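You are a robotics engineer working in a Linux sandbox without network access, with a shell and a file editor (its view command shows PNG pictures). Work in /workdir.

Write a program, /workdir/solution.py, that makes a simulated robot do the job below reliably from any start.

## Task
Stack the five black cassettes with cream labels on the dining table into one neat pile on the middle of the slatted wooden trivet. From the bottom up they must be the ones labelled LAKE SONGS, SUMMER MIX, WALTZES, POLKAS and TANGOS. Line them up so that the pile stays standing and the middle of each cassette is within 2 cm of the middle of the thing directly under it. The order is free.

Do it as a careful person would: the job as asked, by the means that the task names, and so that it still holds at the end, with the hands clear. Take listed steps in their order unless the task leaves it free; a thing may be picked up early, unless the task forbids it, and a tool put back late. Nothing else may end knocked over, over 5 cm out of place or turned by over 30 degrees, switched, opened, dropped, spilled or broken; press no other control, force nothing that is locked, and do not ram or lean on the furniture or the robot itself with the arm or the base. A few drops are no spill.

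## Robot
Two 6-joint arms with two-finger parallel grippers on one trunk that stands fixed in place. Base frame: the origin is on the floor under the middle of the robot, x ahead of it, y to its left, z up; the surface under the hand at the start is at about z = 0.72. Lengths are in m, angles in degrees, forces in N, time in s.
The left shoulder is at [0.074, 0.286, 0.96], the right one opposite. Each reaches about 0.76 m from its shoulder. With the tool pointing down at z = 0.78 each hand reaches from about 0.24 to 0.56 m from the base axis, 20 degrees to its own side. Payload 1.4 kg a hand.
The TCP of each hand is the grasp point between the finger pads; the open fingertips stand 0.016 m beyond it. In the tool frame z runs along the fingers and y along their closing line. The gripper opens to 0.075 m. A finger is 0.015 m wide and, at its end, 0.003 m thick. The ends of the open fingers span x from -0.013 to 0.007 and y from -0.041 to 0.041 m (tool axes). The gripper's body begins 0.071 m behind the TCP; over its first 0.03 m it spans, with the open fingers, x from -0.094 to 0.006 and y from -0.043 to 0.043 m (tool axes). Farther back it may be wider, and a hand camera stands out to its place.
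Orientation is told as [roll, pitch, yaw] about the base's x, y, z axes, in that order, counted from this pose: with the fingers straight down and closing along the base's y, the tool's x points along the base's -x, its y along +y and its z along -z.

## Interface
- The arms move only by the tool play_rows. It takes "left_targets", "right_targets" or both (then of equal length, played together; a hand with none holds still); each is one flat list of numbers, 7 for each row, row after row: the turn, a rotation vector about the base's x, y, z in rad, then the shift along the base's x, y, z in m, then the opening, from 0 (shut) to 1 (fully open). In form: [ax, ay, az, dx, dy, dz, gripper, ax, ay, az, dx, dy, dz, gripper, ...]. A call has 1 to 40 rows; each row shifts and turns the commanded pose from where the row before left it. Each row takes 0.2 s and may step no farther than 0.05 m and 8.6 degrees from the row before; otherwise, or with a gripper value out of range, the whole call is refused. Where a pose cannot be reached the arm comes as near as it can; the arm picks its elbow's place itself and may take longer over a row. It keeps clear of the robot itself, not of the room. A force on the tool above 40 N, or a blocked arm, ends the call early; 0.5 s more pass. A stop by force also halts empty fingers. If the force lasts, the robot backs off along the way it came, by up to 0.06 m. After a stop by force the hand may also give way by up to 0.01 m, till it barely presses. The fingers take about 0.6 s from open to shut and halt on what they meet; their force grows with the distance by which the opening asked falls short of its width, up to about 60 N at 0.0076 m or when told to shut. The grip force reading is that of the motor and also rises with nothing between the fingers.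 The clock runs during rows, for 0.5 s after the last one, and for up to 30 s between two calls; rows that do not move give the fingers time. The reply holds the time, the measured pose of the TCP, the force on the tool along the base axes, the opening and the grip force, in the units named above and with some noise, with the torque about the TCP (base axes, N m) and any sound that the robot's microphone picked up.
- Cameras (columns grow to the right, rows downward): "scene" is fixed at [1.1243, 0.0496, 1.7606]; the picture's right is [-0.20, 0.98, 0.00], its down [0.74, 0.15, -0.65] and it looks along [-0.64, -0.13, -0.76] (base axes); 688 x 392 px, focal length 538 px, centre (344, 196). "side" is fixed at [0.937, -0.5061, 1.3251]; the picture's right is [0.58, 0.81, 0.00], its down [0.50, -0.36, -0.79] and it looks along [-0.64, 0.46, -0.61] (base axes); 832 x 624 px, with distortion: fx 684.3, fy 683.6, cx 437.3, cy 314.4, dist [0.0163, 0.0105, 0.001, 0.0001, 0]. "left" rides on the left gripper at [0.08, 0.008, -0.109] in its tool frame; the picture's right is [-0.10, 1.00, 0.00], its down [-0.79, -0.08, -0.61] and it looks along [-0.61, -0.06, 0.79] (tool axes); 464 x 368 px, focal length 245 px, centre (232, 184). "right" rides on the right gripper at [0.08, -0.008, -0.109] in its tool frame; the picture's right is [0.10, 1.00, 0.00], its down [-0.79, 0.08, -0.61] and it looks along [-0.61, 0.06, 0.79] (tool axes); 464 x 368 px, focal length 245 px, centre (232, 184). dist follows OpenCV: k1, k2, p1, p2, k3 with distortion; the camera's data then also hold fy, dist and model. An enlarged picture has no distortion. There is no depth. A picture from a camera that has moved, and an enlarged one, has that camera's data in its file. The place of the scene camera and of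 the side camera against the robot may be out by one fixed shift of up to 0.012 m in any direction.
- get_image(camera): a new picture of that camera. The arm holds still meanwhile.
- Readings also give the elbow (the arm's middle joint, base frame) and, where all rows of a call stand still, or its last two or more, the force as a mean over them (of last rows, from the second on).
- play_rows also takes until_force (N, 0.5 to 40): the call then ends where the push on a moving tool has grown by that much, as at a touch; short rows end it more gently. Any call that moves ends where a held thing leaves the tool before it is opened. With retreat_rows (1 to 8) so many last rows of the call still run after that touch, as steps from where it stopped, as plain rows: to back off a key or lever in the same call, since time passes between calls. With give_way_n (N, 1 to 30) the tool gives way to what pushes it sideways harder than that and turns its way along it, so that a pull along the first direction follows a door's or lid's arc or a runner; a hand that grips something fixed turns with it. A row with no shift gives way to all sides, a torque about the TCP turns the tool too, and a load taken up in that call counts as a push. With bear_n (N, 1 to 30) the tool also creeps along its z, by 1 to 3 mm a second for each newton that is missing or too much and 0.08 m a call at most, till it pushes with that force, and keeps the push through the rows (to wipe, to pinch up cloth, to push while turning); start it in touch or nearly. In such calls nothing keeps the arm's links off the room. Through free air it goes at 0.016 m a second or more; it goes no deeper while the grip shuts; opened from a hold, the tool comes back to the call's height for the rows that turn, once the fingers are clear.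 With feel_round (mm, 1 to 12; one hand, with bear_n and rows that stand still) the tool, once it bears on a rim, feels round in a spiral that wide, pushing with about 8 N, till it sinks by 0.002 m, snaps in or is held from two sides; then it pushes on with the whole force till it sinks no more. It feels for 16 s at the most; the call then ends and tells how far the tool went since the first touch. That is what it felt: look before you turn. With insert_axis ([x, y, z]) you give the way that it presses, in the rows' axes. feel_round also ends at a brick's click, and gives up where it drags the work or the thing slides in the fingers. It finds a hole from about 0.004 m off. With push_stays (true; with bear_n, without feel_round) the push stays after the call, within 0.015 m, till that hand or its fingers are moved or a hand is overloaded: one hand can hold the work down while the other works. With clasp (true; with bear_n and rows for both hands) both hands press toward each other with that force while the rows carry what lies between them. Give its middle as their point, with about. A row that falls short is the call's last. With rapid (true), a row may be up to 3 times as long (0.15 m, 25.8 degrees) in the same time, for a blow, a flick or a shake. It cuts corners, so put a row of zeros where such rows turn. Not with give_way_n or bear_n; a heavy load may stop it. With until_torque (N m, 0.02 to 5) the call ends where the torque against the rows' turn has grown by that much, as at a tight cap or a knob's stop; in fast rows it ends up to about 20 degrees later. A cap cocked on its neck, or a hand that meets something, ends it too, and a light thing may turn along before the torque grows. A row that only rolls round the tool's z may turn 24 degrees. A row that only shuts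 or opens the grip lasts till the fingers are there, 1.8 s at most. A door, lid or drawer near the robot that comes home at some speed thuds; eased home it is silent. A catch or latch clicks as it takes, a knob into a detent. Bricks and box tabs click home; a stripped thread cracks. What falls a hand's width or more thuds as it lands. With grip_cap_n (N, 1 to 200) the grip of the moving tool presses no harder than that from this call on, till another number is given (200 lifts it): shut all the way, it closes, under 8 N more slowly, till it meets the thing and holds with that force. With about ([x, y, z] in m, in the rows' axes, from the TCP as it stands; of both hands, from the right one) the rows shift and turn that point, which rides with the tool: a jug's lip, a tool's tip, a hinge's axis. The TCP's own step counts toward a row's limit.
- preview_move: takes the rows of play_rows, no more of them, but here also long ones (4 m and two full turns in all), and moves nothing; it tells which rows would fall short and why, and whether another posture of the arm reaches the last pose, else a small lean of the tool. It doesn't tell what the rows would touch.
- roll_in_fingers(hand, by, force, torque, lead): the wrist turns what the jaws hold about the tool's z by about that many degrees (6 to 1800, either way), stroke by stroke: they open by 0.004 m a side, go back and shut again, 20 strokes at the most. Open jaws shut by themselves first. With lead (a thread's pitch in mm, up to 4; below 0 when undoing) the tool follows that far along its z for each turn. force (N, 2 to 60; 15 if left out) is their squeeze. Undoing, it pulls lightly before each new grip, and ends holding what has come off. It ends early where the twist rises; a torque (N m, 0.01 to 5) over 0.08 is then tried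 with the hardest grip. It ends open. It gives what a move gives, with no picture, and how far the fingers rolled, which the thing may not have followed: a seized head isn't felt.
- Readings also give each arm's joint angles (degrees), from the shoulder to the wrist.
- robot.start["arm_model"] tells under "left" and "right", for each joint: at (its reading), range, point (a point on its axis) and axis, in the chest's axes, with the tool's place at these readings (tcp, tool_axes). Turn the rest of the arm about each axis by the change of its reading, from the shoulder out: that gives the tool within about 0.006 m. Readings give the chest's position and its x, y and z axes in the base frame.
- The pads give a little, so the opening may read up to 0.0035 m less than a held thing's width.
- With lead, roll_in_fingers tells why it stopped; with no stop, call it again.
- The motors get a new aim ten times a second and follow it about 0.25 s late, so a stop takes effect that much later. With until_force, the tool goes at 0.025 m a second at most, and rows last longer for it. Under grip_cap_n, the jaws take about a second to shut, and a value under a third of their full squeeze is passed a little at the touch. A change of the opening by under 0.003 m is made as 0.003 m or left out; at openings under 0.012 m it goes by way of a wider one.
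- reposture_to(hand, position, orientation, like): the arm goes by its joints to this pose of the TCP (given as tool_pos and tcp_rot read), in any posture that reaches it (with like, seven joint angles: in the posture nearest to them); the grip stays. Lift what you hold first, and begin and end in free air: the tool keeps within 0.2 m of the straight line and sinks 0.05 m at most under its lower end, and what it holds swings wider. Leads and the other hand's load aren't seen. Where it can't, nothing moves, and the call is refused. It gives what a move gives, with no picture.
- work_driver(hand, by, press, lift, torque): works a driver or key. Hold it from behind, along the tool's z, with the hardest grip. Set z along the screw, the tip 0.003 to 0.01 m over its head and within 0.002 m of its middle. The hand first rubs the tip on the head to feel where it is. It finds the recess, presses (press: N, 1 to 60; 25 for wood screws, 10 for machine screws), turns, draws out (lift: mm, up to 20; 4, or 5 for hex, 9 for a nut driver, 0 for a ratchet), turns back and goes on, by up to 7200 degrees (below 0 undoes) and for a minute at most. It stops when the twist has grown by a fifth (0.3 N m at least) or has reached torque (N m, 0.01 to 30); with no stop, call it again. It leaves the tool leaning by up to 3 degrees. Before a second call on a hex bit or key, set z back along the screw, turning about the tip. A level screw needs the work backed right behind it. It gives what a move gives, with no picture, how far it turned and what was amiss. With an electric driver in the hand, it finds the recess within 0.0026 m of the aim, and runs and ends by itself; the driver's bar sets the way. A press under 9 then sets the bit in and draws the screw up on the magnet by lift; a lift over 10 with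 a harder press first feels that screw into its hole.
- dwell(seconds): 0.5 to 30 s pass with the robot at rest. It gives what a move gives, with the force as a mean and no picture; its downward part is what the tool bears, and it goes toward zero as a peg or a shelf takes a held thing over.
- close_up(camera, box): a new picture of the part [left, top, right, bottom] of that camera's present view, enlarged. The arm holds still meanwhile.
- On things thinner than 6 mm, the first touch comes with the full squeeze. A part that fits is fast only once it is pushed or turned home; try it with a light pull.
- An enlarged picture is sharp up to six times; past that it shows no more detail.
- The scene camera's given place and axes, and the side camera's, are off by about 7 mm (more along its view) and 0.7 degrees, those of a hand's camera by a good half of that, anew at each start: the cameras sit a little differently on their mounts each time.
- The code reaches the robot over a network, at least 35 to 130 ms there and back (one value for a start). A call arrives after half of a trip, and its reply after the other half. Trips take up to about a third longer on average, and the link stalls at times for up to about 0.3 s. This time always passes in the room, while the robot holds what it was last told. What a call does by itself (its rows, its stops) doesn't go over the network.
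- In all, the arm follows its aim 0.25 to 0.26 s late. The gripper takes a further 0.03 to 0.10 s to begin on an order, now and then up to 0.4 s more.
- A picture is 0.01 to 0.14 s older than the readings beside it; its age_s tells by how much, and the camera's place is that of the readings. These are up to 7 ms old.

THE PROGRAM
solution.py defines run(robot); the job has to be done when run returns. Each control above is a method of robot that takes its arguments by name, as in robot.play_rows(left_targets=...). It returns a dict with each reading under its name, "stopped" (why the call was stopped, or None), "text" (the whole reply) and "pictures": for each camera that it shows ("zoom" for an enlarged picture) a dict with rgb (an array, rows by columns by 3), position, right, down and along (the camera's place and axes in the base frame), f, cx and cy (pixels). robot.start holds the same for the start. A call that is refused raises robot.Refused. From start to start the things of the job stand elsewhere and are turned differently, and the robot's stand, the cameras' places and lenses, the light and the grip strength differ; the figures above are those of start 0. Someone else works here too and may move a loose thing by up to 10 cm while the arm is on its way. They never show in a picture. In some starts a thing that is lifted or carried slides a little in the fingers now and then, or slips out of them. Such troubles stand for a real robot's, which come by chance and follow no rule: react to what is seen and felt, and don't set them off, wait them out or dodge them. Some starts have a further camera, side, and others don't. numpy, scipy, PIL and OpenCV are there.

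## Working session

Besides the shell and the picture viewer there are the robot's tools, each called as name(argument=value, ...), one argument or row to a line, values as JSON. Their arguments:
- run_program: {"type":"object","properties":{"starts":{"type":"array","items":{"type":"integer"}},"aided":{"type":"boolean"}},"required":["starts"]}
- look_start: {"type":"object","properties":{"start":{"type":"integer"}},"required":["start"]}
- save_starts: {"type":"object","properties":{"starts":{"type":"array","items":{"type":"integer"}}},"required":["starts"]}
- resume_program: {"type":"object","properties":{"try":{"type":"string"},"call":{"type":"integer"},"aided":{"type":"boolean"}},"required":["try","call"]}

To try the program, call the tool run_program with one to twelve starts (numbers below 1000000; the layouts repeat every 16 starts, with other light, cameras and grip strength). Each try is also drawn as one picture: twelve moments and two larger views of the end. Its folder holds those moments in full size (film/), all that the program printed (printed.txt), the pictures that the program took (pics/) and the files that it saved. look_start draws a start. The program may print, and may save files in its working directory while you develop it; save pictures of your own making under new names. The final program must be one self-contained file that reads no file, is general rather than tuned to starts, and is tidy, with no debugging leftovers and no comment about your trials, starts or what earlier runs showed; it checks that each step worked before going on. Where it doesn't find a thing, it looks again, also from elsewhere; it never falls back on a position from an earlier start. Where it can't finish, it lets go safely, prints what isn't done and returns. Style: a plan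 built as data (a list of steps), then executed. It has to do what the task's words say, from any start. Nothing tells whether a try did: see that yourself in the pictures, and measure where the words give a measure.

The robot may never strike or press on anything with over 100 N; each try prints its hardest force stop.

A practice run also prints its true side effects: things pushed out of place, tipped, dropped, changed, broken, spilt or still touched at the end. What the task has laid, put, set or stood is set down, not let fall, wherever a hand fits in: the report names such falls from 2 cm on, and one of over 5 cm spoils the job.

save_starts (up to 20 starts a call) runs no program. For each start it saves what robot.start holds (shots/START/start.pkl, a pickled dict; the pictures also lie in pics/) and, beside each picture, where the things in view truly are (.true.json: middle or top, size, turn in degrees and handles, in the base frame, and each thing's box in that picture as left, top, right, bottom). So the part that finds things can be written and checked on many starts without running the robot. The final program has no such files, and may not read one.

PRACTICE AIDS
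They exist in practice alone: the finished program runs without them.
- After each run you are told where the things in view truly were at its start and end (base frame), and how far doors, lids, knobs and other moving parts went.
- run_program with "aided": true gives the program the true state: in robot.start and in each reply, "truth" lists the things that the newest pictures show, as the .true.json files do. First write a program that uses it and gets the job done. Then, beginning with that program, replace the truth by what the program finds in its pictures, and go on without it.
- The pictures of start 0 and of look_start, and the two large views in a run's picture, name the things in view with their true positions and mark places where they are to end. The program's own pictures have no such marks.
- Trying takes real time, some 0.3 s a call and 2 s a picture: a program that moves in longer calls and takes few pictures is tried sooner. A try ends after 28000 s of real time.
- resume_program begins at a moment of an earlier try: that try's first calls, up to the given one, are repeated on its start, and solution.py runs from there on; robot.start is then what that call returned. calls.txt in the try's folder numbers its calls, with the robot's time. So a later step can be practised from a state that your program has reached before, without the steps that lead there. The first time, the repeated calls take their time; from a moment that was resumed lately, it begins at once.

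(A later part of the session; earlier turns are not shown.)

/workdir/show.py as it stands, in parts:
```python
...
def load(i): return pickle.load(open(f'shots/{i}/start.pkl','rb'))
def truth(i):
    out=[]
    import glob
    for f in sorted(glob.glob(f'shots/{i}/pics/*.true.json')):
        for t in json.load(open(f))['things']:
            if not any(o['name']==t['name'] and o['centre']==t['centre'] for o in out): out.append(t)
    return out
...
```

View /workdir/pics/a.png

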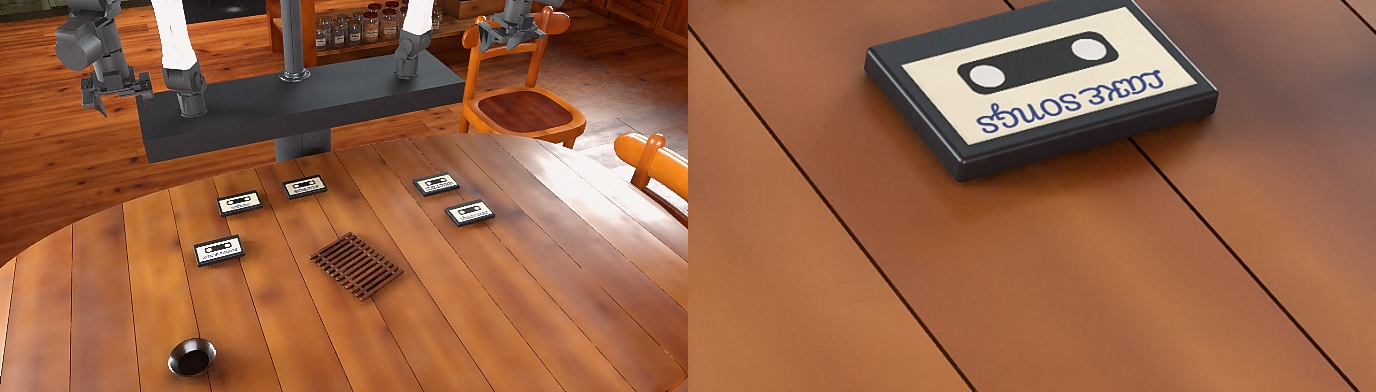

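View /workdir/pics/b.png

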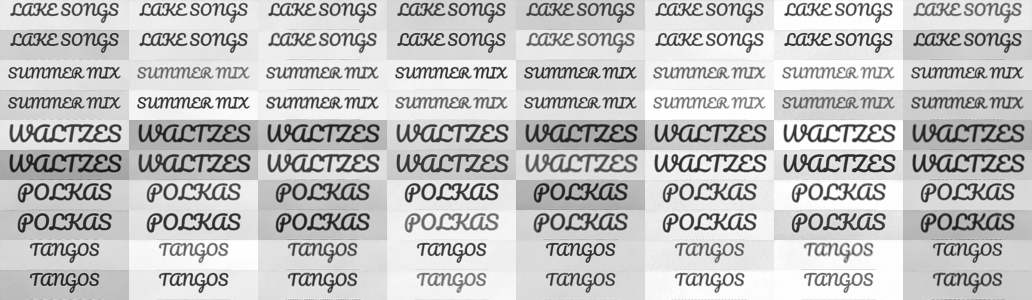

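```bash
cd /workdir; ls; cat kin.py; cat exp.py; cat solution.py
```

```text
__pycache__
exp.py
kin.py
meas.pkl
pics
reach.py
rect.py
runs
shots
show.py
solution.py
src
start0
t1.py
t2.py
t3.py
t4.py
t5.py
t6.py
t7.py
texts.pkl
vis0.py
vis1.py
import numpy as np
from scipy.spatial.transform import Rotation as Ro
DOWN=np.diag([-1.,1.,-1.])
def rot(v): return Ro.from_rotvec(v).as_matrix()
def fk(m,q,chest=np.array([0,0,0.96])):
    R=np.eye(3);p=np.zeros(3)
    for a,pt,at,qi in zip(m['axis'],m['point'],m['at'],q):
        a=np.array(a);pt=np.array(pt)
        if np.linalg.norm(a)<.5: continue
        Ri=rot(a/np.linalg.norm(a)*np.radians(qi-at))
        p=p+R@(pt-Ri@pt);R=R@Ri
    return R@np.array(m['tool_axes']).T,R@np.array(m['tcp'])+p+chest
class Kin:
    def __init__(s,m,chest):
        P=np.array(m['point'])+chest;A=np.array(m['axis']);T=np.array(m['tool_axes']).T;tcp=np.array(m['tcp'])+chest
        s.base=np.r_[P[0,:2],P[1,2]]
        s.off=np.linalg.norm(P[1,:2]-P[0,:2])
        s.l1=np.linalg.norm(P[3]-P[1]);s.l2=np.linalg.norm(P[4]-P[3])
        W=P[5]+A[5]*((P[6]-P[5])@A[5])
        s.l3=np.linalg.norm(W-P[4]);s.w=T.T@(W-tcp)
    def ik(s,R,p):
        W=p+R@s.w;d=W-s.base
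        h=np.arctan2(d[1],d[0]);Rl=rot([0,0,-h])@R;z=Rl[:,2]
        yaw=np.arcsin(z[1]);pitch=np.arctan2(z[0],-z[2])
        r=np.hypot(d[0],d[1])-s.off-s.l3*np.sin(pitch);zz=d[2]+s.l3*np.cos(pitch)
        L=np.hypot(r,zz);slack=s.l1+s.l2-L
        c=np.clip((L*L-s.l1**2-s.l2**2)/(2*s.l1*s.l2),-1,1);bend=np.arccos(c)
        q2=np.arctan2(r,zz)-np.arctan2(s.l2*np.sin(bend),s.l1+s.l2*c)
        N=rot([0,-pitch,0])@rot([yaw,0,0])@DOWN
        M=N.T@Rl;roll=np.arctan2(M[1,0],M[0,0])
        return slack,np.degrees([h,q2,bend+np.radians(13.76),np.pi-pitch-q2-bend-np.radians(13.76),yaw,roll])
def grasp(c,yaw,lean,off,tip_h=0.002):
    """yaw: heading in which the tool leans (camera at the opposite end)"""
    Rz=rot([0,0,yaw]);R=Rz@rot([0,-lean,0])@DOWN
    tip=np.array(c)+Rz@np.array([-off,0,tip_h])
    return R,tip-R@np.array([0.003,0,0.016])
import numpy as np,pickle
from kin import *
def eul(e): return Ro.from_euler('xyz',e,degrees=True).as_matrix()@DOWN
def lg(R): return Ro.from_matrix(R).as_rotvec()
class A:
    def __init__(s,robot,h,log):
        s.r=robot;s.h=h;st=robot.start;s.R=eul(st[h+'_tcp_rot']);s.p=np.array(st[h+'_tool_pos']);s.g=1;s.log=log
        s.k=Kin(st['arm_model'][h],np.array(st['chest position']))
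    def go(s,R,p,step=.03,ang=6,hold=1,quiet=False,**kw):
        dv=lg(R@s.R.T);dp=p-s.p
        n=int(max(1,np.ceil(np.linalg.norm(dp)/step),np.ceil(np.degrees(np.linalg.norm(dv))/ang)))
        rows=[*(dv/n),*(dp/n),s.g]*n+[0,0,0,0,0,0,s.g]*hold
        r=s.r.play_rows(**{s.h+'_targets':[float(x) for x in rows]},**kw)
        s.R,s.p=R,p.copy();s.last=r
        e=np.array(r[s.h+'_tool_pos'])-p;er=np.degrees(lg(eul(r[s.h+'_tcp_rot'])@R.T))
        s.log.append(dict(kind='go',h=s.h,R=R,p=p.copy(),r=r))
        if not quiet: print(s.h,'cmd',np.round(p,4),'err',np.round(e*1e3,1),np.round(er,1),'F',r[s.h+'_ft_force'],'q',r[s.h+'_joint angles'],'w',r[s.h+'_width'],r['stopped'],'slack %.3f'%s.k.ik(R,p)[0])
        return r
    def pic(s,box=None,tag=None,cam=None):
        cam=cam or s.h
        r=s.r.get_image(camera=cam) if box is None else s.r.close_up(camera=cam,box=box)
        p=list(r['pictures'].values())[0]
        s.log.append(dict(kind='pic',h=s.h,cam=cam,pic=p,tag=tag,r=s.last,truth=r.get('truth')))
import sys;sys.path.insert(0,'/workdir')
from exp import *
def proj(p,X):
    d=np.asarray(X)-p['position'];z=d@p['along']
    return np.array([p['cx']+p['f']*(d@p['right'])/z,p['cy']+p['f']*(d@p['down'])/z])
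def run(robot):
    log=[];L=A(robot,'left',log);Rr=A(robot,'right',log)
    T=robot.start['truth'];cs=[t for t in T if t['name']=='cassette'];tv=[t for t in T if t['name']!='cassette'][0]
    for a,sg in((L,1),(Rr,-1)):
        a.go(DOWN,np.array([.25,.45*sg,1.0]),quiet=True);a.pic([142,110,322,200],tag='tips')
    for cam in('scene','side'):
        if cam not in robot.start['pictures']: print('no side');continue
        L.pic(cam=cam,tag='wide');p=log[-1]['pic']
        for i,t in enumerate(cs+[tv]):
            c=proj(p,t['centre']);d=np.linalg.norm(np.array(t['centre'])-p['position'])
            h=p['f']*(0.085 if t['name']=='cassette' else 0.14)/d
            try:L.pic([float(c[0]-h),float(c[1]-h*.8),float(c[0]+h),float(c[1]+h*.8)],cam=cam,tag=('zoom',i))
            except robot.Refused as e: print(e)
    for a,sg,ids in((L,1,(2,0)),(Rr,-1,(4,3))):
        for i in ids:
            c=np.r_[cs[i]['centre'][:2],.72];y=-90*sg
            for lean,dz in((20,.07),(40,.04)):
                R,p=grasp(c+[0,0,dz],np.radians(y),np.radians(lean),.025)
                if a.k.ik(R,p)[0]<.01:continue
                a.go(R,p,quiet=True);a.pic([102,0,362,210],tag=(i,lean,dz))
        a.go(DOWN,np.array([.25,.45*sg,1.0]),quiet=True)
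    pickle.dump(dict(log=log,truth=cs+[tv],start={k:v for k,v in robot.start.items() if k!='pictures'}),open('log.pkl','wb'))
```

```bash
cd /workdir; cat vis0.py; cat vis1.py; cat show.py
```

```text
import numpy as np, cv2
from scipy.spatial.transform import Rotation
TABLE_Z=.72
CASE=np.array([.100,.064,.011])
LABEL_HALF=np.array([.0445,.02225]);LABEL_Y=.0025
WINDOW_HALF=np.array([.02845,.00855]);WINDOW_Y=-.00415;WINDOW_ROUND=.0042
HUB_X=.020;HUB_R=.0059
def pose(turn=(0,0,0),shift=(0,0,0)):
    m=np.eye(4);m[:3,:3]=Rotation.from_rotvec(turn).as_matrix() if np.ndim(turn)==1 else turn;m[:3,3]=shift;return m
def inv(m): return pose(m[:3,:3].T,-m[:3,:3].T@m[:3,3])
def apply(m,p): return np.asarray(p)@m[:3,:3].T+m[:3,3]
def turn_of(m): return Rotation.from_matrix(m[:3,:3]).as_rotvec()
class View:
    def __init__(s,pic):
        s.rgb=np.asarray(pic['rgb']);s.f=pic['f'];s.c=np.array([pic['cx'],pic['cy']])-.5
        ax=Rotation.from_matrix(np.column_stack([pic['right'],pic['down'],pic['along']])).as_matrix()
        s.pose=pose(ax,pic['position'])
        s.size=np.array(s.rgb.shape[1::-1])
        s.grey=cv2.GaussianBlur(s.rgb[...,1:].astype('f4').mean(2),(0,0),.7)
    def project(s,p): return s.c+s.f*p[...,:2]/np.maximum(p[...,2:],1e-3)
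    def sample(s,px,img=None):
        return cv2.remap(s.grey if img is None else img,px[...,0].astype('f4'),px[...,1].astype('f4'),cv2.INTER_LINEAR,borderMode=cv2.BORDER_REPLICATE)
    def inside(s,px,m=2): return ((px>m)&(px<s.size-1-m)).all(-1)
def label_edges():
    P=[];N=[]
    def box(half,y,cut,sign,step):
        for ax in(0,1):
            span=half[1-ax]-cut
            for side in(-1,1):
                for t in np.linspace(-span,span,int(2*span/step)+2):
                    p=np.zeros(3);n=np.zeros(3);p[ax]=side*half[ax];p[1-ax]=t;p[1]+=y;n[ax]=side*sign;P.append(p);N.append(n)
    box(LABEL_HALF,LABEL_Y,.003,1,.002);box(WINDOW_HALF,WINDOW_Y,WINDOW_ROUND,-1,.002)
    for side in(-1,1):
        for a in np.arange(16)*np.pi/8:
            n=np.array([np.cos(a),np.sin(a),0]);P.append([side*HUB_X,WINDOW_Y,0]+HUB_R*n);N.append(n)
    return np.array(P),np.array(N)
EP,EN=label_edges()
def seek_edges(view,m,reach):
    px=view.project(apply(m,EP));t=view.project(apply(m,EP+1e-4*np.cross([0,0,1],EN)))-px
    n=np.column_stack([t[:,1],-t[:,0]]);n/=np.linalg.norm(n,axis=1)[:,None]+1e-12
    n*=np.sign(((view.project(apply(m,EP+1e-4*EN))-px)*n).sum(1))[:,None]
    st=np.arange(-reach-1.5,reach+1.6,.5)
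    g=view.sample(px[:,None]+st[None,:,None]*n[:,None]);d=g[:,:-4]-g[:,4:];st=st[2:-2]
    k=1+np.argmax((d*(1-.4*(st/reach)**2))[:,1:-1],1);i=np.arange(len(k))
    a,b,c=d[i,k-1],d[i,k],d[i,k+1]
    off=st[k]+.5*np.clip(.5*(a-c)/np.minimum(a-2*b+c,-1e-6),-1,1)
    good=view.inside(px)&(b>max(6,.3*np.percentile(b,80)))
    return px+off[:,None]*n,n,good
def fit_label(view,m,reaches,prior=None,sigma=(1,)*6):
    prior=m if prior is None else prior;w0=np.r_[1/np.square(sigma),4];bloom=0
    for reach in reaches:
        tgt,n,good=seek_edges(view,m,reach)
        for it in range(3):
            pc=apply(m,EP);r=((tgt-view.project(pc))*n).sum(1)-bloom
            g=np.column_stack([n,-(n*pc[:,:2]).sum(1)/pc[:,2]])*view.f/pc[:,2:]@m[:3,:3]
            J=np.column_stack([g,np.cross(EP,g),np.ones(len(g))])
            w=good/(1+(r/max(.4,reach/3/(it+1)))**2)**2/.3**2
            e=inv(m)@prior;e=np.r_[e[:3,3],turn_of(e),-bloom]
            H=J.T@(J*w[:,None])+np.diag(w0);x=np.linalg.solve(H,J.T@(w*r)+w0*e)
            m=m@pose(x[3:6],x[:3]);bloom+=x[6]
    inl=good&(np.abs(r)<1)
    return m,inl.mean(),np.sqrt(np.mean(r[inl]**2)) if inl.any() else 9,bloom,np.sqrt(np.diag(np.linalg.inv(H)))
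CORN=np.array([[-1,-1,0],[1,-1,0],[1,1,0],[-1,1,0]])*np.r_[LABEL_HALF,0]+[0,LABEL_Y,0]
def pattern(p):
    x,y=np.abs(p[...,0]),p[...,1]
    lab=(x<LABEL_HALF[0])&(np.abs(y-LABEL_Y)<LABEL_HALF[1])
    win=np.hypot(np.maximum(x-WINDOW_HALF[0]+WINDOW_ROUND,0),np.maximum(np.abs(y-WINDOW_Y)-WINDOW_HALF[1]+WINDOW_ROUND,0))<WINDOW_ROUND
    return (lab&~win|(np.hypot(x-HUB_X,y-WINDOW_Y)<HUB_R)).astype('f4')
def grid(xs,ys):
    x,y=np.meshgrid(xs,ys);return np.stack([x,y,0*x],-1)
FACE=grid(np.arange(-.048,.0481,.001),np.arange(-.030,.0301,.001));PAT=cv2.GaussianBlur(pattern(FACE),(0,0),1)
def ncc(a,b):
    a=a-a.mean();b=b-b.mean();return float((a*b).sum()/np.sqrt((a*a).sum()*(b*b).sum()+1e-9))
def likeness(view,m): return ncc(view.sample(view.project(apply(m,FACE))),PAT)
def quads(view,min_area=120):
    out=[]
    for level in range(50,245,18):
        cs,_=cv2.findContours((view.grey>level).astype('u1'),cv2.RETR_LIST,cv2.CHAIN_APPROX_SIMPLE)
        for c in cs:
            a=cv2.contourArea(c,True)
            if -a<min_area: continue
            hull=cv2.convexHull(c)
            if len(hull)<4 or -a<.7*cv2.contourArea(hull): continue
            q=cv2.approxPolyN(hull,4).reshape(-1,2).astype('f4')
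            if len(q)<4 or cv2.contourArea(hull)<.88*cv2.contourArea(q): continue
            if cv2.contourArea(q,True)>0:q=q[::-1]
            best=[]
            for k in range(4):
                qq=np.ascontiguousarray(np.roll(q,k,0))
                Hm=cv2.getPerspectiveTransform(CORN[:,:2].astype('f4'),qq)
                best.append((ncc(view.sample(cv2.perspectiveTransform(FACE[...,:2].copy(),Hm)),PAT),qq))
            s,qq=max(best,key=lambda b:b[0])
            if s>.6: out.append((s,qq))
    keep=[]
    for s,q in sorted(out,key=lambda b:-b[0]):
        if all(cv2.pointPolygonTest(k,tuple(map(float,q.mean(0))),False)<0 for _,k in keep): keep.append((s,q))
    return keep
def quad_pose(view,q):
    K=np.array([[view.f,0,view.c[0]],[0,view.f,view.c[1]],[0,0,1]])
    n,rv,tv,_=cv2.solvePnPGeneric(CORN,q.astype('f8'),K,None,flags=cv2.SOLVEPNP_IPPE)
    ms=[pose(r.ravel(),t.ravel()) for r,t in zip(rv,tv)]
    return max(ms,key=lambda m:(view.pose@m)[2,2])
from vis0 import *
def highpass(img,s): return img-cv2.GaussianBlur(img,(0,0),s)
def template(fn,half,step,blur):
    n=np.round(np.array(half)/step).astype(int)
    fine=grid(*[(np.arange(-3*k-1,3*k+2))*step/3 for k in n])
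    return cv2.GaussianBlur(cv2.resize(fn(fine),tuple(2*n+1),interpolation=cv2.INTER_AREA),(0,0),blur/step)
def search(view,frames,span,tmpl,step,hp,img=None,count=1,apart=.04,floor=4):
    """frames: camera<-plane poses"""
    half=np.array(tmpl.shape[::-1])//2;n=half+int(span/step)
    pts=grid(*[np.arange(-k,k+1)*step for k in n]).astype('f4');t=highpass(tmpl,hp/step);t=t-t.mean();hits=[]
    src=view.grey if img is None else img
    for m in frames:
        Hm=np.array([[view.f,0,view.c[0]],[0,view.f,view.c[1]],[0,0,1]])@m[:3,[0,1,3]]@np.array([[step,0,-n[0]*step],[0,step,-n[1]*step],[0,0,1]])
        flat=cv2.warpPerspective(src,Hm,tuple(2*n+1),flags=cv2.INTER_LINEAR|cv2.WARP_INVERSE_MAP,borderMode=cv2.BORDER_REPLICATE)
        flat=highpass(flat,hp/step);en=cv2.boxFilter(flat*flat,-1,t.shape[::-1])[half[1]:-half[1],half[0]:-half[0]]
        sc=cv2.matchTemplate(flat,t,cv2.TM_CCORR)/(t.size*t.std()*np.sqrt(en+floor**2))
        for _ in range(count):
            _,s,_,at=cv2.minMaxLoc(sc)
            hits.append((s,m@pose(shift=np.r_[(np.array(at)+half-n)*step,0])))
            cv2.circle(sc,at,int(apart/step),-1,-1)
    return sorted(hits,key=lambda h:-h[0])
CT=template(pattern,(.049,.030),.001,.001)
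def likeness(view,m):
    g=grid(np.arange(-49,50)*.001,np.arange(-30,31)*.001)
    return ncc(highpass(view.sample(view.project(apply(m,g))),5),highpass(CT,5))
def track(view,guess,span=.04,sigma=(.03,.03,.02,.1,.1,.15)):
    m0=inv(view.pose)@guess
    frames=[m0@pose([0,0,np.radians(a)],[0,0,dz]) for a in(-6,0,6) for dz in(-.012,0,.012)]
    best=None
    for s,m in search(view,frames,span,CT,.001,.005)[:4]:
        k=view.f/m[2,3]*.001
        r=fit_label(view,m,[max(1.5,x*k) for x in(3,2,1.2)]+[1.5],sigma=sigma)
        q=likeness(view,r[0])
        if best is None or q>best[0]: best=(q,s)+r
        if q>.7 and r[1]>.85:break
    return best
import pickle,json,numpy as np,cv2,sys
def load(i): return pickle.load(open(f'shots/{i}/start.pkl','rb'))
def truth(i):
    out=[]
    import glob
    for f in sorted(glob.glob(f'shots/{i}/pics/*.true.json')):
        for t in json.load(open(f))['things']:
            if not any(o['name']==t['name'] and o['centre']==t['centre'] for o in out): out.append(t)
    return out
if __name__=='__main__':
    for i in range(16):
        s=load(i)
        print(i,list(s['pictures']),s['left_tool_pos'],s['right_tool_pos'],s['chest position'],s['left_tcp_rot'],s['right_tcp_rot'])
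        for c,p in s['pictures'].items(): print('    cam',c,p['rgb'].shape,p['position'],p['f'],p.get('dist'))
        for t in truth(i): print('      ',t['name'],t['centre'],t['size'],t['yaw'],t['tilt'],t['foot_top_z'])
```

View /workdir/start0/pics/000_side.png

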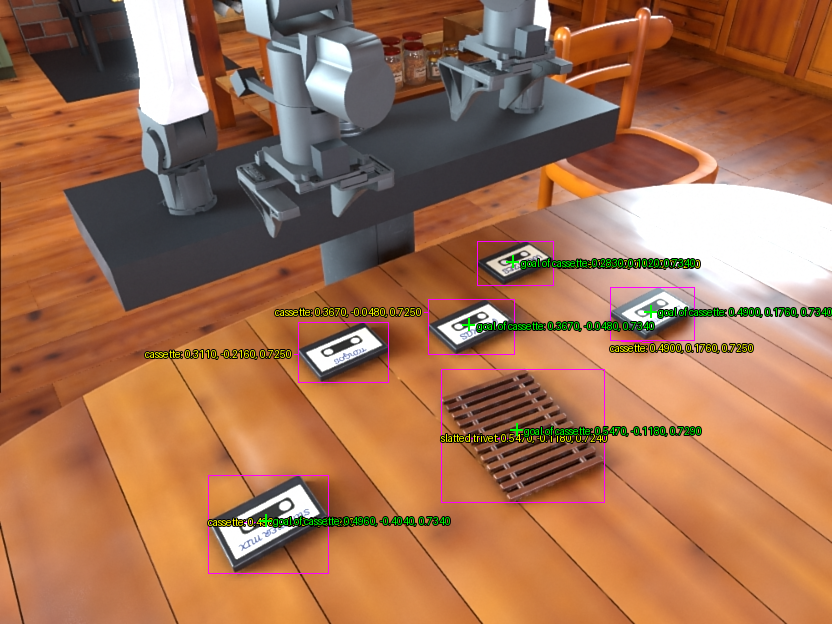

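```bash
cd /workdir; ls src runs; cat reach.py; cat t4.py; cat t6.py t7.py; python3 -c "
from show import *
for i in range(16):
    print(i,'side' in load(i)['pictures'],[ (round(t['centre'][0],3),round(t['centre'][1],3)) for t in truth(i)], [t['yaw'] for t in truth(i) if t['name']!='cassette'])
"
```

```text
runs:
002_start0
003_start0
004_start17
004_start18
004_start19
004_start20
004_start21
004_start22
004_start23
004_start24
005_start16
005_start25
005_start26
005_start27
005_start28
005_start29
005_start30
005_start31

src:
from kin import *;from show import *
s=load(0)
K={h:Kin(s['arm_model'][h],np.array([0,0,.96])) for h in('left','right')}
for h in K:
    print(vars(K[h]))
    q=[20,40,0,80,30,60,40];R,p=fk(s['arm_model'][h],q);print(K[h].ik(R,p))
def ok(h,R,p,sl=0.008):
    slack,q=K[h].ik(R,p)
    return slack>sl and abs(q[3])<85 and abs(q[4])<85 and abs(q[5])<113 and q[2]<170
for i in range(16):
    T=truth(i);tv=[t for t in T if 'trivet' in t['name']][0];c=np.r_[tv['centre'][:2],0.728]
    out=[]
    def minlean(h,y,off=0.025):
        for l in range(-30,60):
            if l>=0 and all(ok(h,*grasp(c+[0,0,dz],np.radians(y),np.radians(l),off)) for dz in (0,0.07)): return l
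        return 99
    ys=range(-60,61,5)
    L=[minlean('left',y) for y in ys];Rr=[minlean('right',y) for y in ys]
    j=np.argmin(np.maximum(L,Rr))
    print(i,c[:2],'left',min(L),ys[np.argmin(L)],'right',min(Rr),ys[np.argmin(Rr)],'both',ys[j],L[j],Rr[j])
    for t in T:
        if t['name']!='cassette':continue
        cc=np.r_[t['centre'][:2],.72];o=''
        for h in K:
            for y in(90,-90):
                ls=[l for l in range(0,51,5) if all(ok(h,*grasp(cc+[0,0,dz],np.radians(y),np.radians(l),.025)) for dz in (0,0.04))]
                if ls:o+=f' {h}{y:+d}:{ls[0]}-{ls[-1]}'
        print('      ',cc[:2],o)
from vis1 import *;from kin import fk;import pickle
from scipy.optimize import least_squares
np.set_printoptions(suppress=True,linewidth=200)
M=pickle.load(open('meas.pkl','rb'));X=[]
for (f,h),L in M.items():
    def res(x,pr=True):
        r=[];dq=np.insert(x[:6],2,0)
        for l in L:
            E=pose(shift=x[12:15]/1e3)@pose(*fk(l['model'],l['q']+dq))@inv(pose(*fk(l['model'],l['q'])))
            e=inv(l['W'])@E@l['T']@l['cam']@pose(np.radians(x[9:12]),x[6:9]/1e3)@l['m']
            r+=[*e[:3,3]*1e3/.6,*np.degrees(turn_of(e))/.2]
        return np.r_[r,x[:6]/3,x[6:9]/2.5,x[9:12]/.3,x[12:]/20] if pr else np.reshape(r,(-1,6))*[.6,.6,.6,.2,.2,.2]
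    x=least_squares(res,np.zeros(15),diff_step=None,x_scale=1).x;X.append(x)
    m=L[0]['model'];q0=np.array(m['at']);e0=(fk(m,q0+np.insert(x[:6],2,0))[1]-fk(m,q0)[1])*1e3+x[12:]
    print(f[14:16],h[0],len(L),'dq',np.round(x[:6],1),'cam',np.round(x[6:9],1),'base',np.round(x[12:]),'e0',np.round(e0),'rms',np.round(np.sqrt((res(x,False)**2).mean(0)),1))
print(np.round(np.mean(X,0),2),np.round(np.std(X,0),2))
from vis1 import *;import pickle,glob
from exp import eul
np.set_printoptions(suppress=True,linewidth=200)
ap={};shape={};cams={}
for f in sorted(glob.glob('runs/00[45]_*/log.pkl')):
  D=pickle.load(open(f,'rb'))
  for l in D['log']:
    if l['kind']!='pic' or l['tag']!='tips':continue
    v=View(l['pic']);h=l['h'];T=pose(eul(l['r'][h+'_tcp_rot']),l['r'][h+'_tool_pos']);cam=inv(T)@v.pose;cams.setdefault(h,[]).append(cam)
    c=cv2.GaussianBlur(v.rgb.astype('f4'),(0,0),.7);w=(c[...,0]-c[...,2]);mid=.5*np.median(w)
    n,lab=cv2.connectedComponents((w<mid*.9).astype('u1'))
    for sg in(-1,1):
        seed=v.project(apply(inv(cam),[[-.003,sg*.043,-.015]]))[0].astype(int);seed=np.clip(seed,0,v.size-1)
        m=cv2.morphologyEx((lab==lab[seed[1],seed[0]]).astype('u1'),cv2.MORPH_OPEN,np.ones((4,4)))
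        ys,xs=np.nonzero(m);top=ys.min();a=np.array([xs[ys<top+4].mean(),top])
        patch=cv2.getRectSubPix(m.astype('f4'),(161,201),(a[0],a[1]+80))
        ap.setdefault((h,sg),[]).append(a);shape.setdefault((h,sg),[]).append(patch)
ims=[]
for (h,sg),A in ap.items():
    S=np.array(shape[h,sg]);med=np.median(S,0);ok=np.abs(S-med)[:,:70].mean((1,2))<.03;A=np.array(A)[ok];a=A.mean(0)
    cam=np.mean(cams[h],0);print(h,sg,ok.sum(),a,A.std(0));ims.append(S[ok].mean(0))
    def ray(px): return cam[:3,:3]@np.r_[(px-v.c)/v.f,1]
    r=ray(a-[0,.5]);print('  apex',np.round((cam[:3,3]+r*(.016-cam[2,3])/r[2])*1e3,1))
    for row in(3,6,12,20,30,40,55,70,90):
        line=med[20+row];xs=np.nonzero(line>.5)[0];e=[xs.min()-.5,xs.max()+.5][::sg]
        pi,po=[a+[x-80,row] for x in e];ri,ro=ray(pi),ray(po)
        print('  ',row,'inner',np.round((cam[:3,3]+ri*(sg*.0375-cam[1,3])/ri[1])*1e3,1),'inner@z',np.round((cam[:3,3]+ri*(.014-cam[2,3])/ri[2])*1e3,1),'outer',np.round((cam[:3,3]+ro*(.005-cam[0,3])/ro[0])*1e3,1))
for h in cams:print(h,np.round(np.mean(cams[h],0),4))
cv2.imwrite('pics/a.png',cv2.resize(np.hstack(ims)*255,None,fx=2,fy=2))
from vis1 import *;import pickle,glob,time
np.set_printoptions(suppress=True,linewidth=200)
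ZT=.7255
CT2=template(pattern,(.048,.030),.002,.0015)
def slats(p):
    x,y=p[...,0],p[...,1]
    gap=(np.abs(x)<.078)&(np.abs(y)<.060)&(np.abs((x+.0071)%.0142-.0071)<.0032)&(np.abs(np.abs(y)-.040)>.0025)
    return (1-gap).astype('f4')
TT2=template(slats,(.10,.076),.002,.0015);TT1=template(slats,(.105,.08),.001,.001)
def peaks(hits,apart,n):
    keep=[]
    for s,m in hits:
        if all(np.linalg.norm(m[:3,3]-k[:3,3])>apart for _,k in keep):keep.append((s,m))
        if len(keep)==n:break
    return keep
texts={};TEXT=grid(np.arange(-.043,.0431,.00025),np.arange(.0240,.0044,-.00025))
for f in sorted(glob.glob('runs/00[45]_*/log.pkl')):
  D=pickle.load(open(f,'rb'));T=D['truth']
  for cam in('scene','side'):
    P={l['tag']:l['pic'] for l in D['log'] if l['kind']=='pic' and l['cam']==cam}
    v=View(P['wide']);t0=time.time();I=inv(v.pose)
    hits=peaks(search(v,[I@pose([0,0,a],[.5,0,.731]) for a in np.radians(np.arange(0,360,10))],.55,CT2,.002,.006,count=5),.05,7)
    sc=[];fa=[]
    for s,m in hits:
        w=v.pose@m;d=min(np.linalg.norm(w[:2,3]-t['centre'][:2]) for t in T[:5]);(sc if d<.04 else fa).append(round(s,2))
    t1=time.time();L=np.log(v.rgb[...,0].astype('f4')+20)
    th=peaks(search(v,[I@pose([0,0,a],[.5,0,ZT]) for a in np.radians(np.arange(0,180,3))],.4,TT2,.002,.006,img=L,floor=.03),.1,2)
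    w=v.pose@th[0][1];t2=time.time()
    err=[];ws=[]
    for i in range(5):
        if ('zoom',i) not in P:continue
        z=View(P['zoom',i]);W=pose([0,0,-np.pi/2],[*T[i]['centre'][:2],.731])
        q,s,m,inl,rms,bl,sd=track(z,W,sigma=(.1,.1,.1,1,1,1));ww=z.pose@m
        if q<.6 or inl<.8:print('   weak',i,q,inl)
        ws.append(ww);texts.setdefault(i,[]).append((z.sample(z.project(apply(m,TEXT)),z.rgb[...,0].astype('f4')),z.f/m[2,3]))
    C=np.array([x[:3,3] for x in ws]);Tc=np.array([T[i]['centre'] for i in range(5) if ('zoom',i) in P])+[0,0,.006]
    Rr=Rotation.align_vectors(Tc-Tc.mean(0),C-C.mean(0))[0].as_matrix();fix=pose(Rr,Tc.mean(0)-Rr@C.mean(0))
    res=(apply(fix,C)-Tc)*1e3;tilt=[np.degrees(np.arccos((fix@x)[2,2])) for x in ws];o=''
    if ('zoom',5) in P:
        z=View(P['zoom',5]);z.pose=fix@z.pose;w=fix@w;y0=np.arctan2(w[1,0],w[0,0]);L=np.log(cv2.GaussianBlur(z.rgb[...,0].astype('f4'),(0,0),1)+20)
        hh=search(z,[inv(z.pose)@pose([0,0,y0+a],[*w[:2,3],ZT]) for a in np.radians(np.arange(-4,4.1,1))],.035,TT1,.001,.008,img=L,floor=.03,count=2,apart=.008)
        pk=peaks(hh,.008,2);e=inv(pose([0,0,np.radians(T[5]['yaw'])],T[5]['centre']))@z.pose@pk[0][1]
        o='fine %.2f %.2f'%(pk[0][0],pk[1][0])+str(np.round(e[:2,3]*1e3,1))+' %.1f'%((np.degrees(np.arctan2(e[1,0],e[0,0]))+90)%180-90)
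    print(f[14:16],cam[:4],min(sc+[9]),len(sc),max(fa),'| off',np.round((C-Tc).mean(0)*1e3),'res %.1f tilt %.1f'%(np.abs(res).max(),max(tilt)),'| tv %.2f %.2f'%(th[0][0],th[1][0]),o,'%.1f %.1f'%(t1-t0,t2-t1))
pickle.dump(texts,open('texts.pkl','wb'))
0 True [(0.49, 0.176), (0.547, -0.118), (0.496, -0.404), (0.283, 0.102), (0.367, -0.048), (0.311, -0.216)] [171.0]
1 True [(0.468, 0.169), (0.535, 0.003), (0.535, -0.197), (0.386, 0.15), (0.325, 0.028), (0.349, -0.166)] [-102.0]
2 True [(0.48, 0.241), (0.525, 0.025), (0.476, -0.301), (0.277, 0.091), (0.353, -0.042), (0.387, -0.168)] [63.0]
3 True [(0.43, 0.256), (0.555, -0.043), (0.523, -0.389), (0.311, 0.169), (0.311, -0.024), (0.331, -0.3)] [99.0]
4 True [(0.546, 0.268), (0.67, -0.052), (0.542, -0.27), (0.378, 0.098), (0.477, -0.023), (0.402, -0.201)] [-137.0]
5 True [(0.561, 0.255), (0.556, 0.018), (0.551, -0.26), (0.31, 0.182), (0.312, 0.018), (0.418, -0.218)] [178.0]
6 True [(0.513, 0.223), (0.584, -0.04), (0.491, -0.257), (0.326, 0.143), (0.431, 0.03), (0.404, -0.199)] [-171.0]
7 True [(0.583, 0.26), (0.682, 0.013), (0.613, -0.299), (0.482, 0.097), (0.392, -0.065), (0.421, -0.268)] [144.0]
8 True [(0.563, 0.244), (0.561, -0.067), (0.478, -0.334), (0.265, 0.08), (0.411, -0.09), (0.278, -0.242)] [-14.0]
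9 True [(0.565, 0.215), (0.573, -0.042), (0.468, -0.323), (0.322, 0.162), (0.425, 0.045), (0.343, -0.229)] [86.0]
10 True [(0.531, 0.243), (0.59, -0.068), (0.447, -0.328), (0.404, 0.224), (0.297, -0.087), (0.303, -0.252)] [-159.0]
11 True [(0.49, 0.254), (0.595, -0.01), (0.554, -0.275), (0.356, 0.143), (0.42, -0.113), (0.466, -0.253)] [-157.0]
12 True [(0.605, 0.268), (0.66, 0.016), (0.544, -0.21), (0.399, 0.235), (0.37, 0.054), (0.39, -0.084)] [32.0]
13 True [(0.55, 0.324), (0.593, -0.013), (0.615, -0.34), (0.423, 0.146), (0.393, -0.017), (0.403, -0.139)] [-163.0]
14 True [(0.446, 0.194), (0.557, -0.05), (0.531, -0.322), (0.359, 0.148), (0.327, -0.032), (0.414, -0.184)] [-131.0]
15 True [(0.544, 0.32), (0.593, -0.115), (0.511, -0.294), (0.409, 0.136), (0.328, -0.012), (0.399, -0.137)] [-26.0]
```

```bash
cd /workdir; python3 -c "
import pickle,numpy as np,cv2,glob
T=pickle.load(open('texts.pkl','rb'))
ims=[]
for i in range(5):
    S=np.array([ (x-x.mean())/x.std() for x,s in T[i]]);m=np.median(S,0);m=(m-m.min())/(m.max()-m.min())*255
    ims.append(np.hstack([m,T[i][3][0],T[i][10][0]]))
cv2.imwrite('pics/a.png',np.vstack(ims))
from show import *
S=[(i,load(i)) for i in range(16)]
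for i,s in S: print(i,[(c,np.round(s['pictures'][c]['position'],2).tolist(),int(s['pictures'][c]['f']),s['pictures'][c]['rgb'].shape[:2]) for c in('scene','side')],s['pictures']['left']['rgb'].shape[:2],int(s['pictures']['left']['f']))
for f in sorted(glob.glob('runs/00[45]_*/log.pkl')):
    D=pickle.load(open(f,'rb'));print(f[14:16],[(l['cam'],np.round(l['pic']['position'],2).tolist(),int(l['pic']['f'])) for l in D['log'] if l['kind']=='pic' and l['tag']=='wide'])
print(S[0][1]['arm_model']['left']); print(S[0][1].keys()); print(S[0][1]['pictures']['side'].keys())
"
```

```text
0 [('scene', [1.12, 0.05, 1.76], 538, (392, 688)), ('side', [0.94, -0.51, 1.33], 684, (624, 832))] (368, 464) 245
1 [('scene', [0.8, 0.02, 1.51], 454, (392, 688)), ('side', [1.52, -0.39, 1.79], 872, (624, 832))] (368, 464) 245
2 [('scene', [1.03, -0.13, 1.39], 496, (392, 688)), ('side', [1.0, 0.45, 1.3], 691, (624, 832))] (368, 464) 245
3 [('scene', [1.02, 0.28, 1.33], 538, (392, 688)), ('side', [0.93, -0.55, 1.33], 671, (624, 832))] (368, 464) 245
4 [('scene', [0.69, 0.79, 1.33], 527, (392, 688)), ('side', [1.16, -0.17, 1.32], 726, (624, 832))] (368, 464) 245
5 [('scene', [1.17, -0.18, 1.79], 538, (392, 688)), ('side', [0.74, 0.55, 1.53], 758, (624, 832))] (368, 464) 245
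6 [('scene', [0.86, -0.26, 1.51], 414, (392, 688)), ('side', [0.93, 0.45, 1.43], 729, (624, 832))] (368, 464) 245
7 [('scene', [1.01, 0.4, 1.5], 538, (392, 688)), ('side', [1.3, -0.51, 1.62], 872, (624, 832))] (368, 464) 245
8 [('scene', [1.0, -0.13, 1.48], 448, (392, 688)), ('side', [0.75, 0.59, 1.48], 745, (624, 832))] (368, 464) 245
9 [('scene', [0.78, -0.34, 1.56], 407, (392, 688)), ('side', [0.83, 0.57, 1.4], 798, (624, 832))] (368, 464) 245
10 [('scene', [1.06, 0.04, 1.31], 462, (392, 688)), ('side', [1.34, -0.32, 2.08], 872, (624, 832))] (368, 464) 245
11 [('scene', [0.75, 0.68, 1.39], 538, (392, 688)), ('side', [0.74, -0.37, 1.56], 616, (624, 832))] (368, 464) 245
12 [('scene', [0.99, -0.31, 1.4], 418, (392, 688)), ('side', [1.11, 0.49, 1.32], 730, (624, 832))] (368, 464) 245
13 [('scene', [1.06, -0.62, 1.78], 538, (392, 688)), ('side', [0.43, 0.7, 1.53], 668, (624, 832))] (368, 464) 245
14 [('scene', [0.56, 0.56, 1.63], 538, (392, 688)), ('side', [0.88, -0.12, 1.63], 777, (624, 832))] (368, 464) 245
15 [('scene', [0.63, 0.61, 1.52], 417, (392, 688)), ('side', [0.89, -0.38, 1.47], 671, (624, 832))] (368, 464) 245
17 [('scene', [0.85, -0.56, 1.73], 538), ('side', [1.47, -0.54, 1.78], 872)]
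18 [('scene', [0.93, 0.41, 1.43], 538), ('side', [1.27, -0.2, 1.64], 872)]
19 [('scene', [1.06, 0.19, 1.84], 538), ('side', [0.84, -0.3, 1.57], 629)]
20 [('scene', [0.68, -0.45, 1.55], 401), ('side', [0.95, 0.6, 1.36], 685)]
21 [('scene', [0.97, -0.32, 1.42], 431), ('side', [0.98, 0.52, 1.42], 694)]
22 [('scene', [1.04, 0.36, 1.41], 538), ('side', [1.19, -0.77, 2.0], 872)]
23 [('scene', [1.14, 0.24, 1.3], 503), ('side', [1.21, -0.34, 1.74], 872)]
24 [('scene', [0.95, -0.44, 1.33], 451), ('side', [1.0, 0.41, 1.33], 710)]
16 [('scene', [1.03, -0.07, 1.49], 519), ('side', [0.38, 0.54, 1.62], 742)]
25 [('scene', [0.84, -0.36, 1.5], 422), ('side', [0.75, 0.52, 1.5], 745)]
26 [('scene', [1.32, -0.37, 1.54], 538), ('side', [0.65, -0.65, 1.35], 661)]
27 [('scene', [0.65, 0.69, 1.44], 511), ('side', [1.05, 0.07, 1.47], 725)]
28 [('scene', [0.99, -0.43, 1.29], 429), ('side', [1.52, 0.11, 1.46], 872)]
29 [('scene', [1.15, 0.16, 1.37], 538), ('side', [0.25, 0.72, 1.37], 689)]
30 [('scene', [0.92, 0.5, 1.43], 538), ('side', [0.61, -0.68, 1.88], 872)]
31 [('scene', [1.39, 0.21, 1.52], 538), ('side', [1.0, -0.37, 1.33], 714)]
{'at': [46.1, 21.08, 0.0, 77.11, 81.49, 89.62, 45.93], 'range': [[-148.0, 173.0], [-88.0, 118.0], [0.0, 0.0], [2.0, 175.0], [-88.0, 88.0], [2.0, 178.0], [-118.0, 118.0]], 'point': [[0.06, 0.3, -0.0409], [0.0739, 0.2856, 0.0], [0.0739, 0.2856, 0.0], [0.1397, 0.2171, 0.2463], [0.3138, 0.0363, 0.2708], [0.3415, 0.0075, 0.197], [0.314, 0.0357, 0.1615]], 'axis': [[0.0, 0.0, -1.0], [0.7205, 0.6934, 0.0], [0.0, 0.0, 0.0], [0.7205, 0.6934, 0.0], [0.7205, 0.6934, 0.0], [0.6934, -0.7205, 0.0055], [0.001, 0.0085, 1.0]], 'slides': [False, False, False, False, False, False, False], 'tcp': [0.2699, 0.0347, 0.0305], 'tool_axes': [[-1.0, 0.003, 0.0009], [0.003, 1.0, -0.0085], [-0.001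, -0.0085, -1.0]]}
dict_keys(['stopped', 'text', 't', 'left_tool_pos', 'left_tcp_rot', 'left_ft_force', 'left_wrist_torque', 'left_width', 'left_grip_force', 'left_joint angles', 'left_elbow', 'right_tool_pos', 'right_tcp_rot', 'right_ft_force', 'right_wrist_torque', 'right_width', 'right_grip_force', 'right_joint angles', 'right_elbow', 'chest position', 'chest axes', 'pictures', 'arm_model'])
dict_keys(['position', 'right', 'down', 'along', 'f', 'cx', 'cy', 'fy', 'dist', 'model', 'age_s', 'rgb'])[ WARN:0@0.107] global loadsave.cpp:1063 imwrite_ Unsupported depth image for selected encoder is fallbacked to CV_8U.
```

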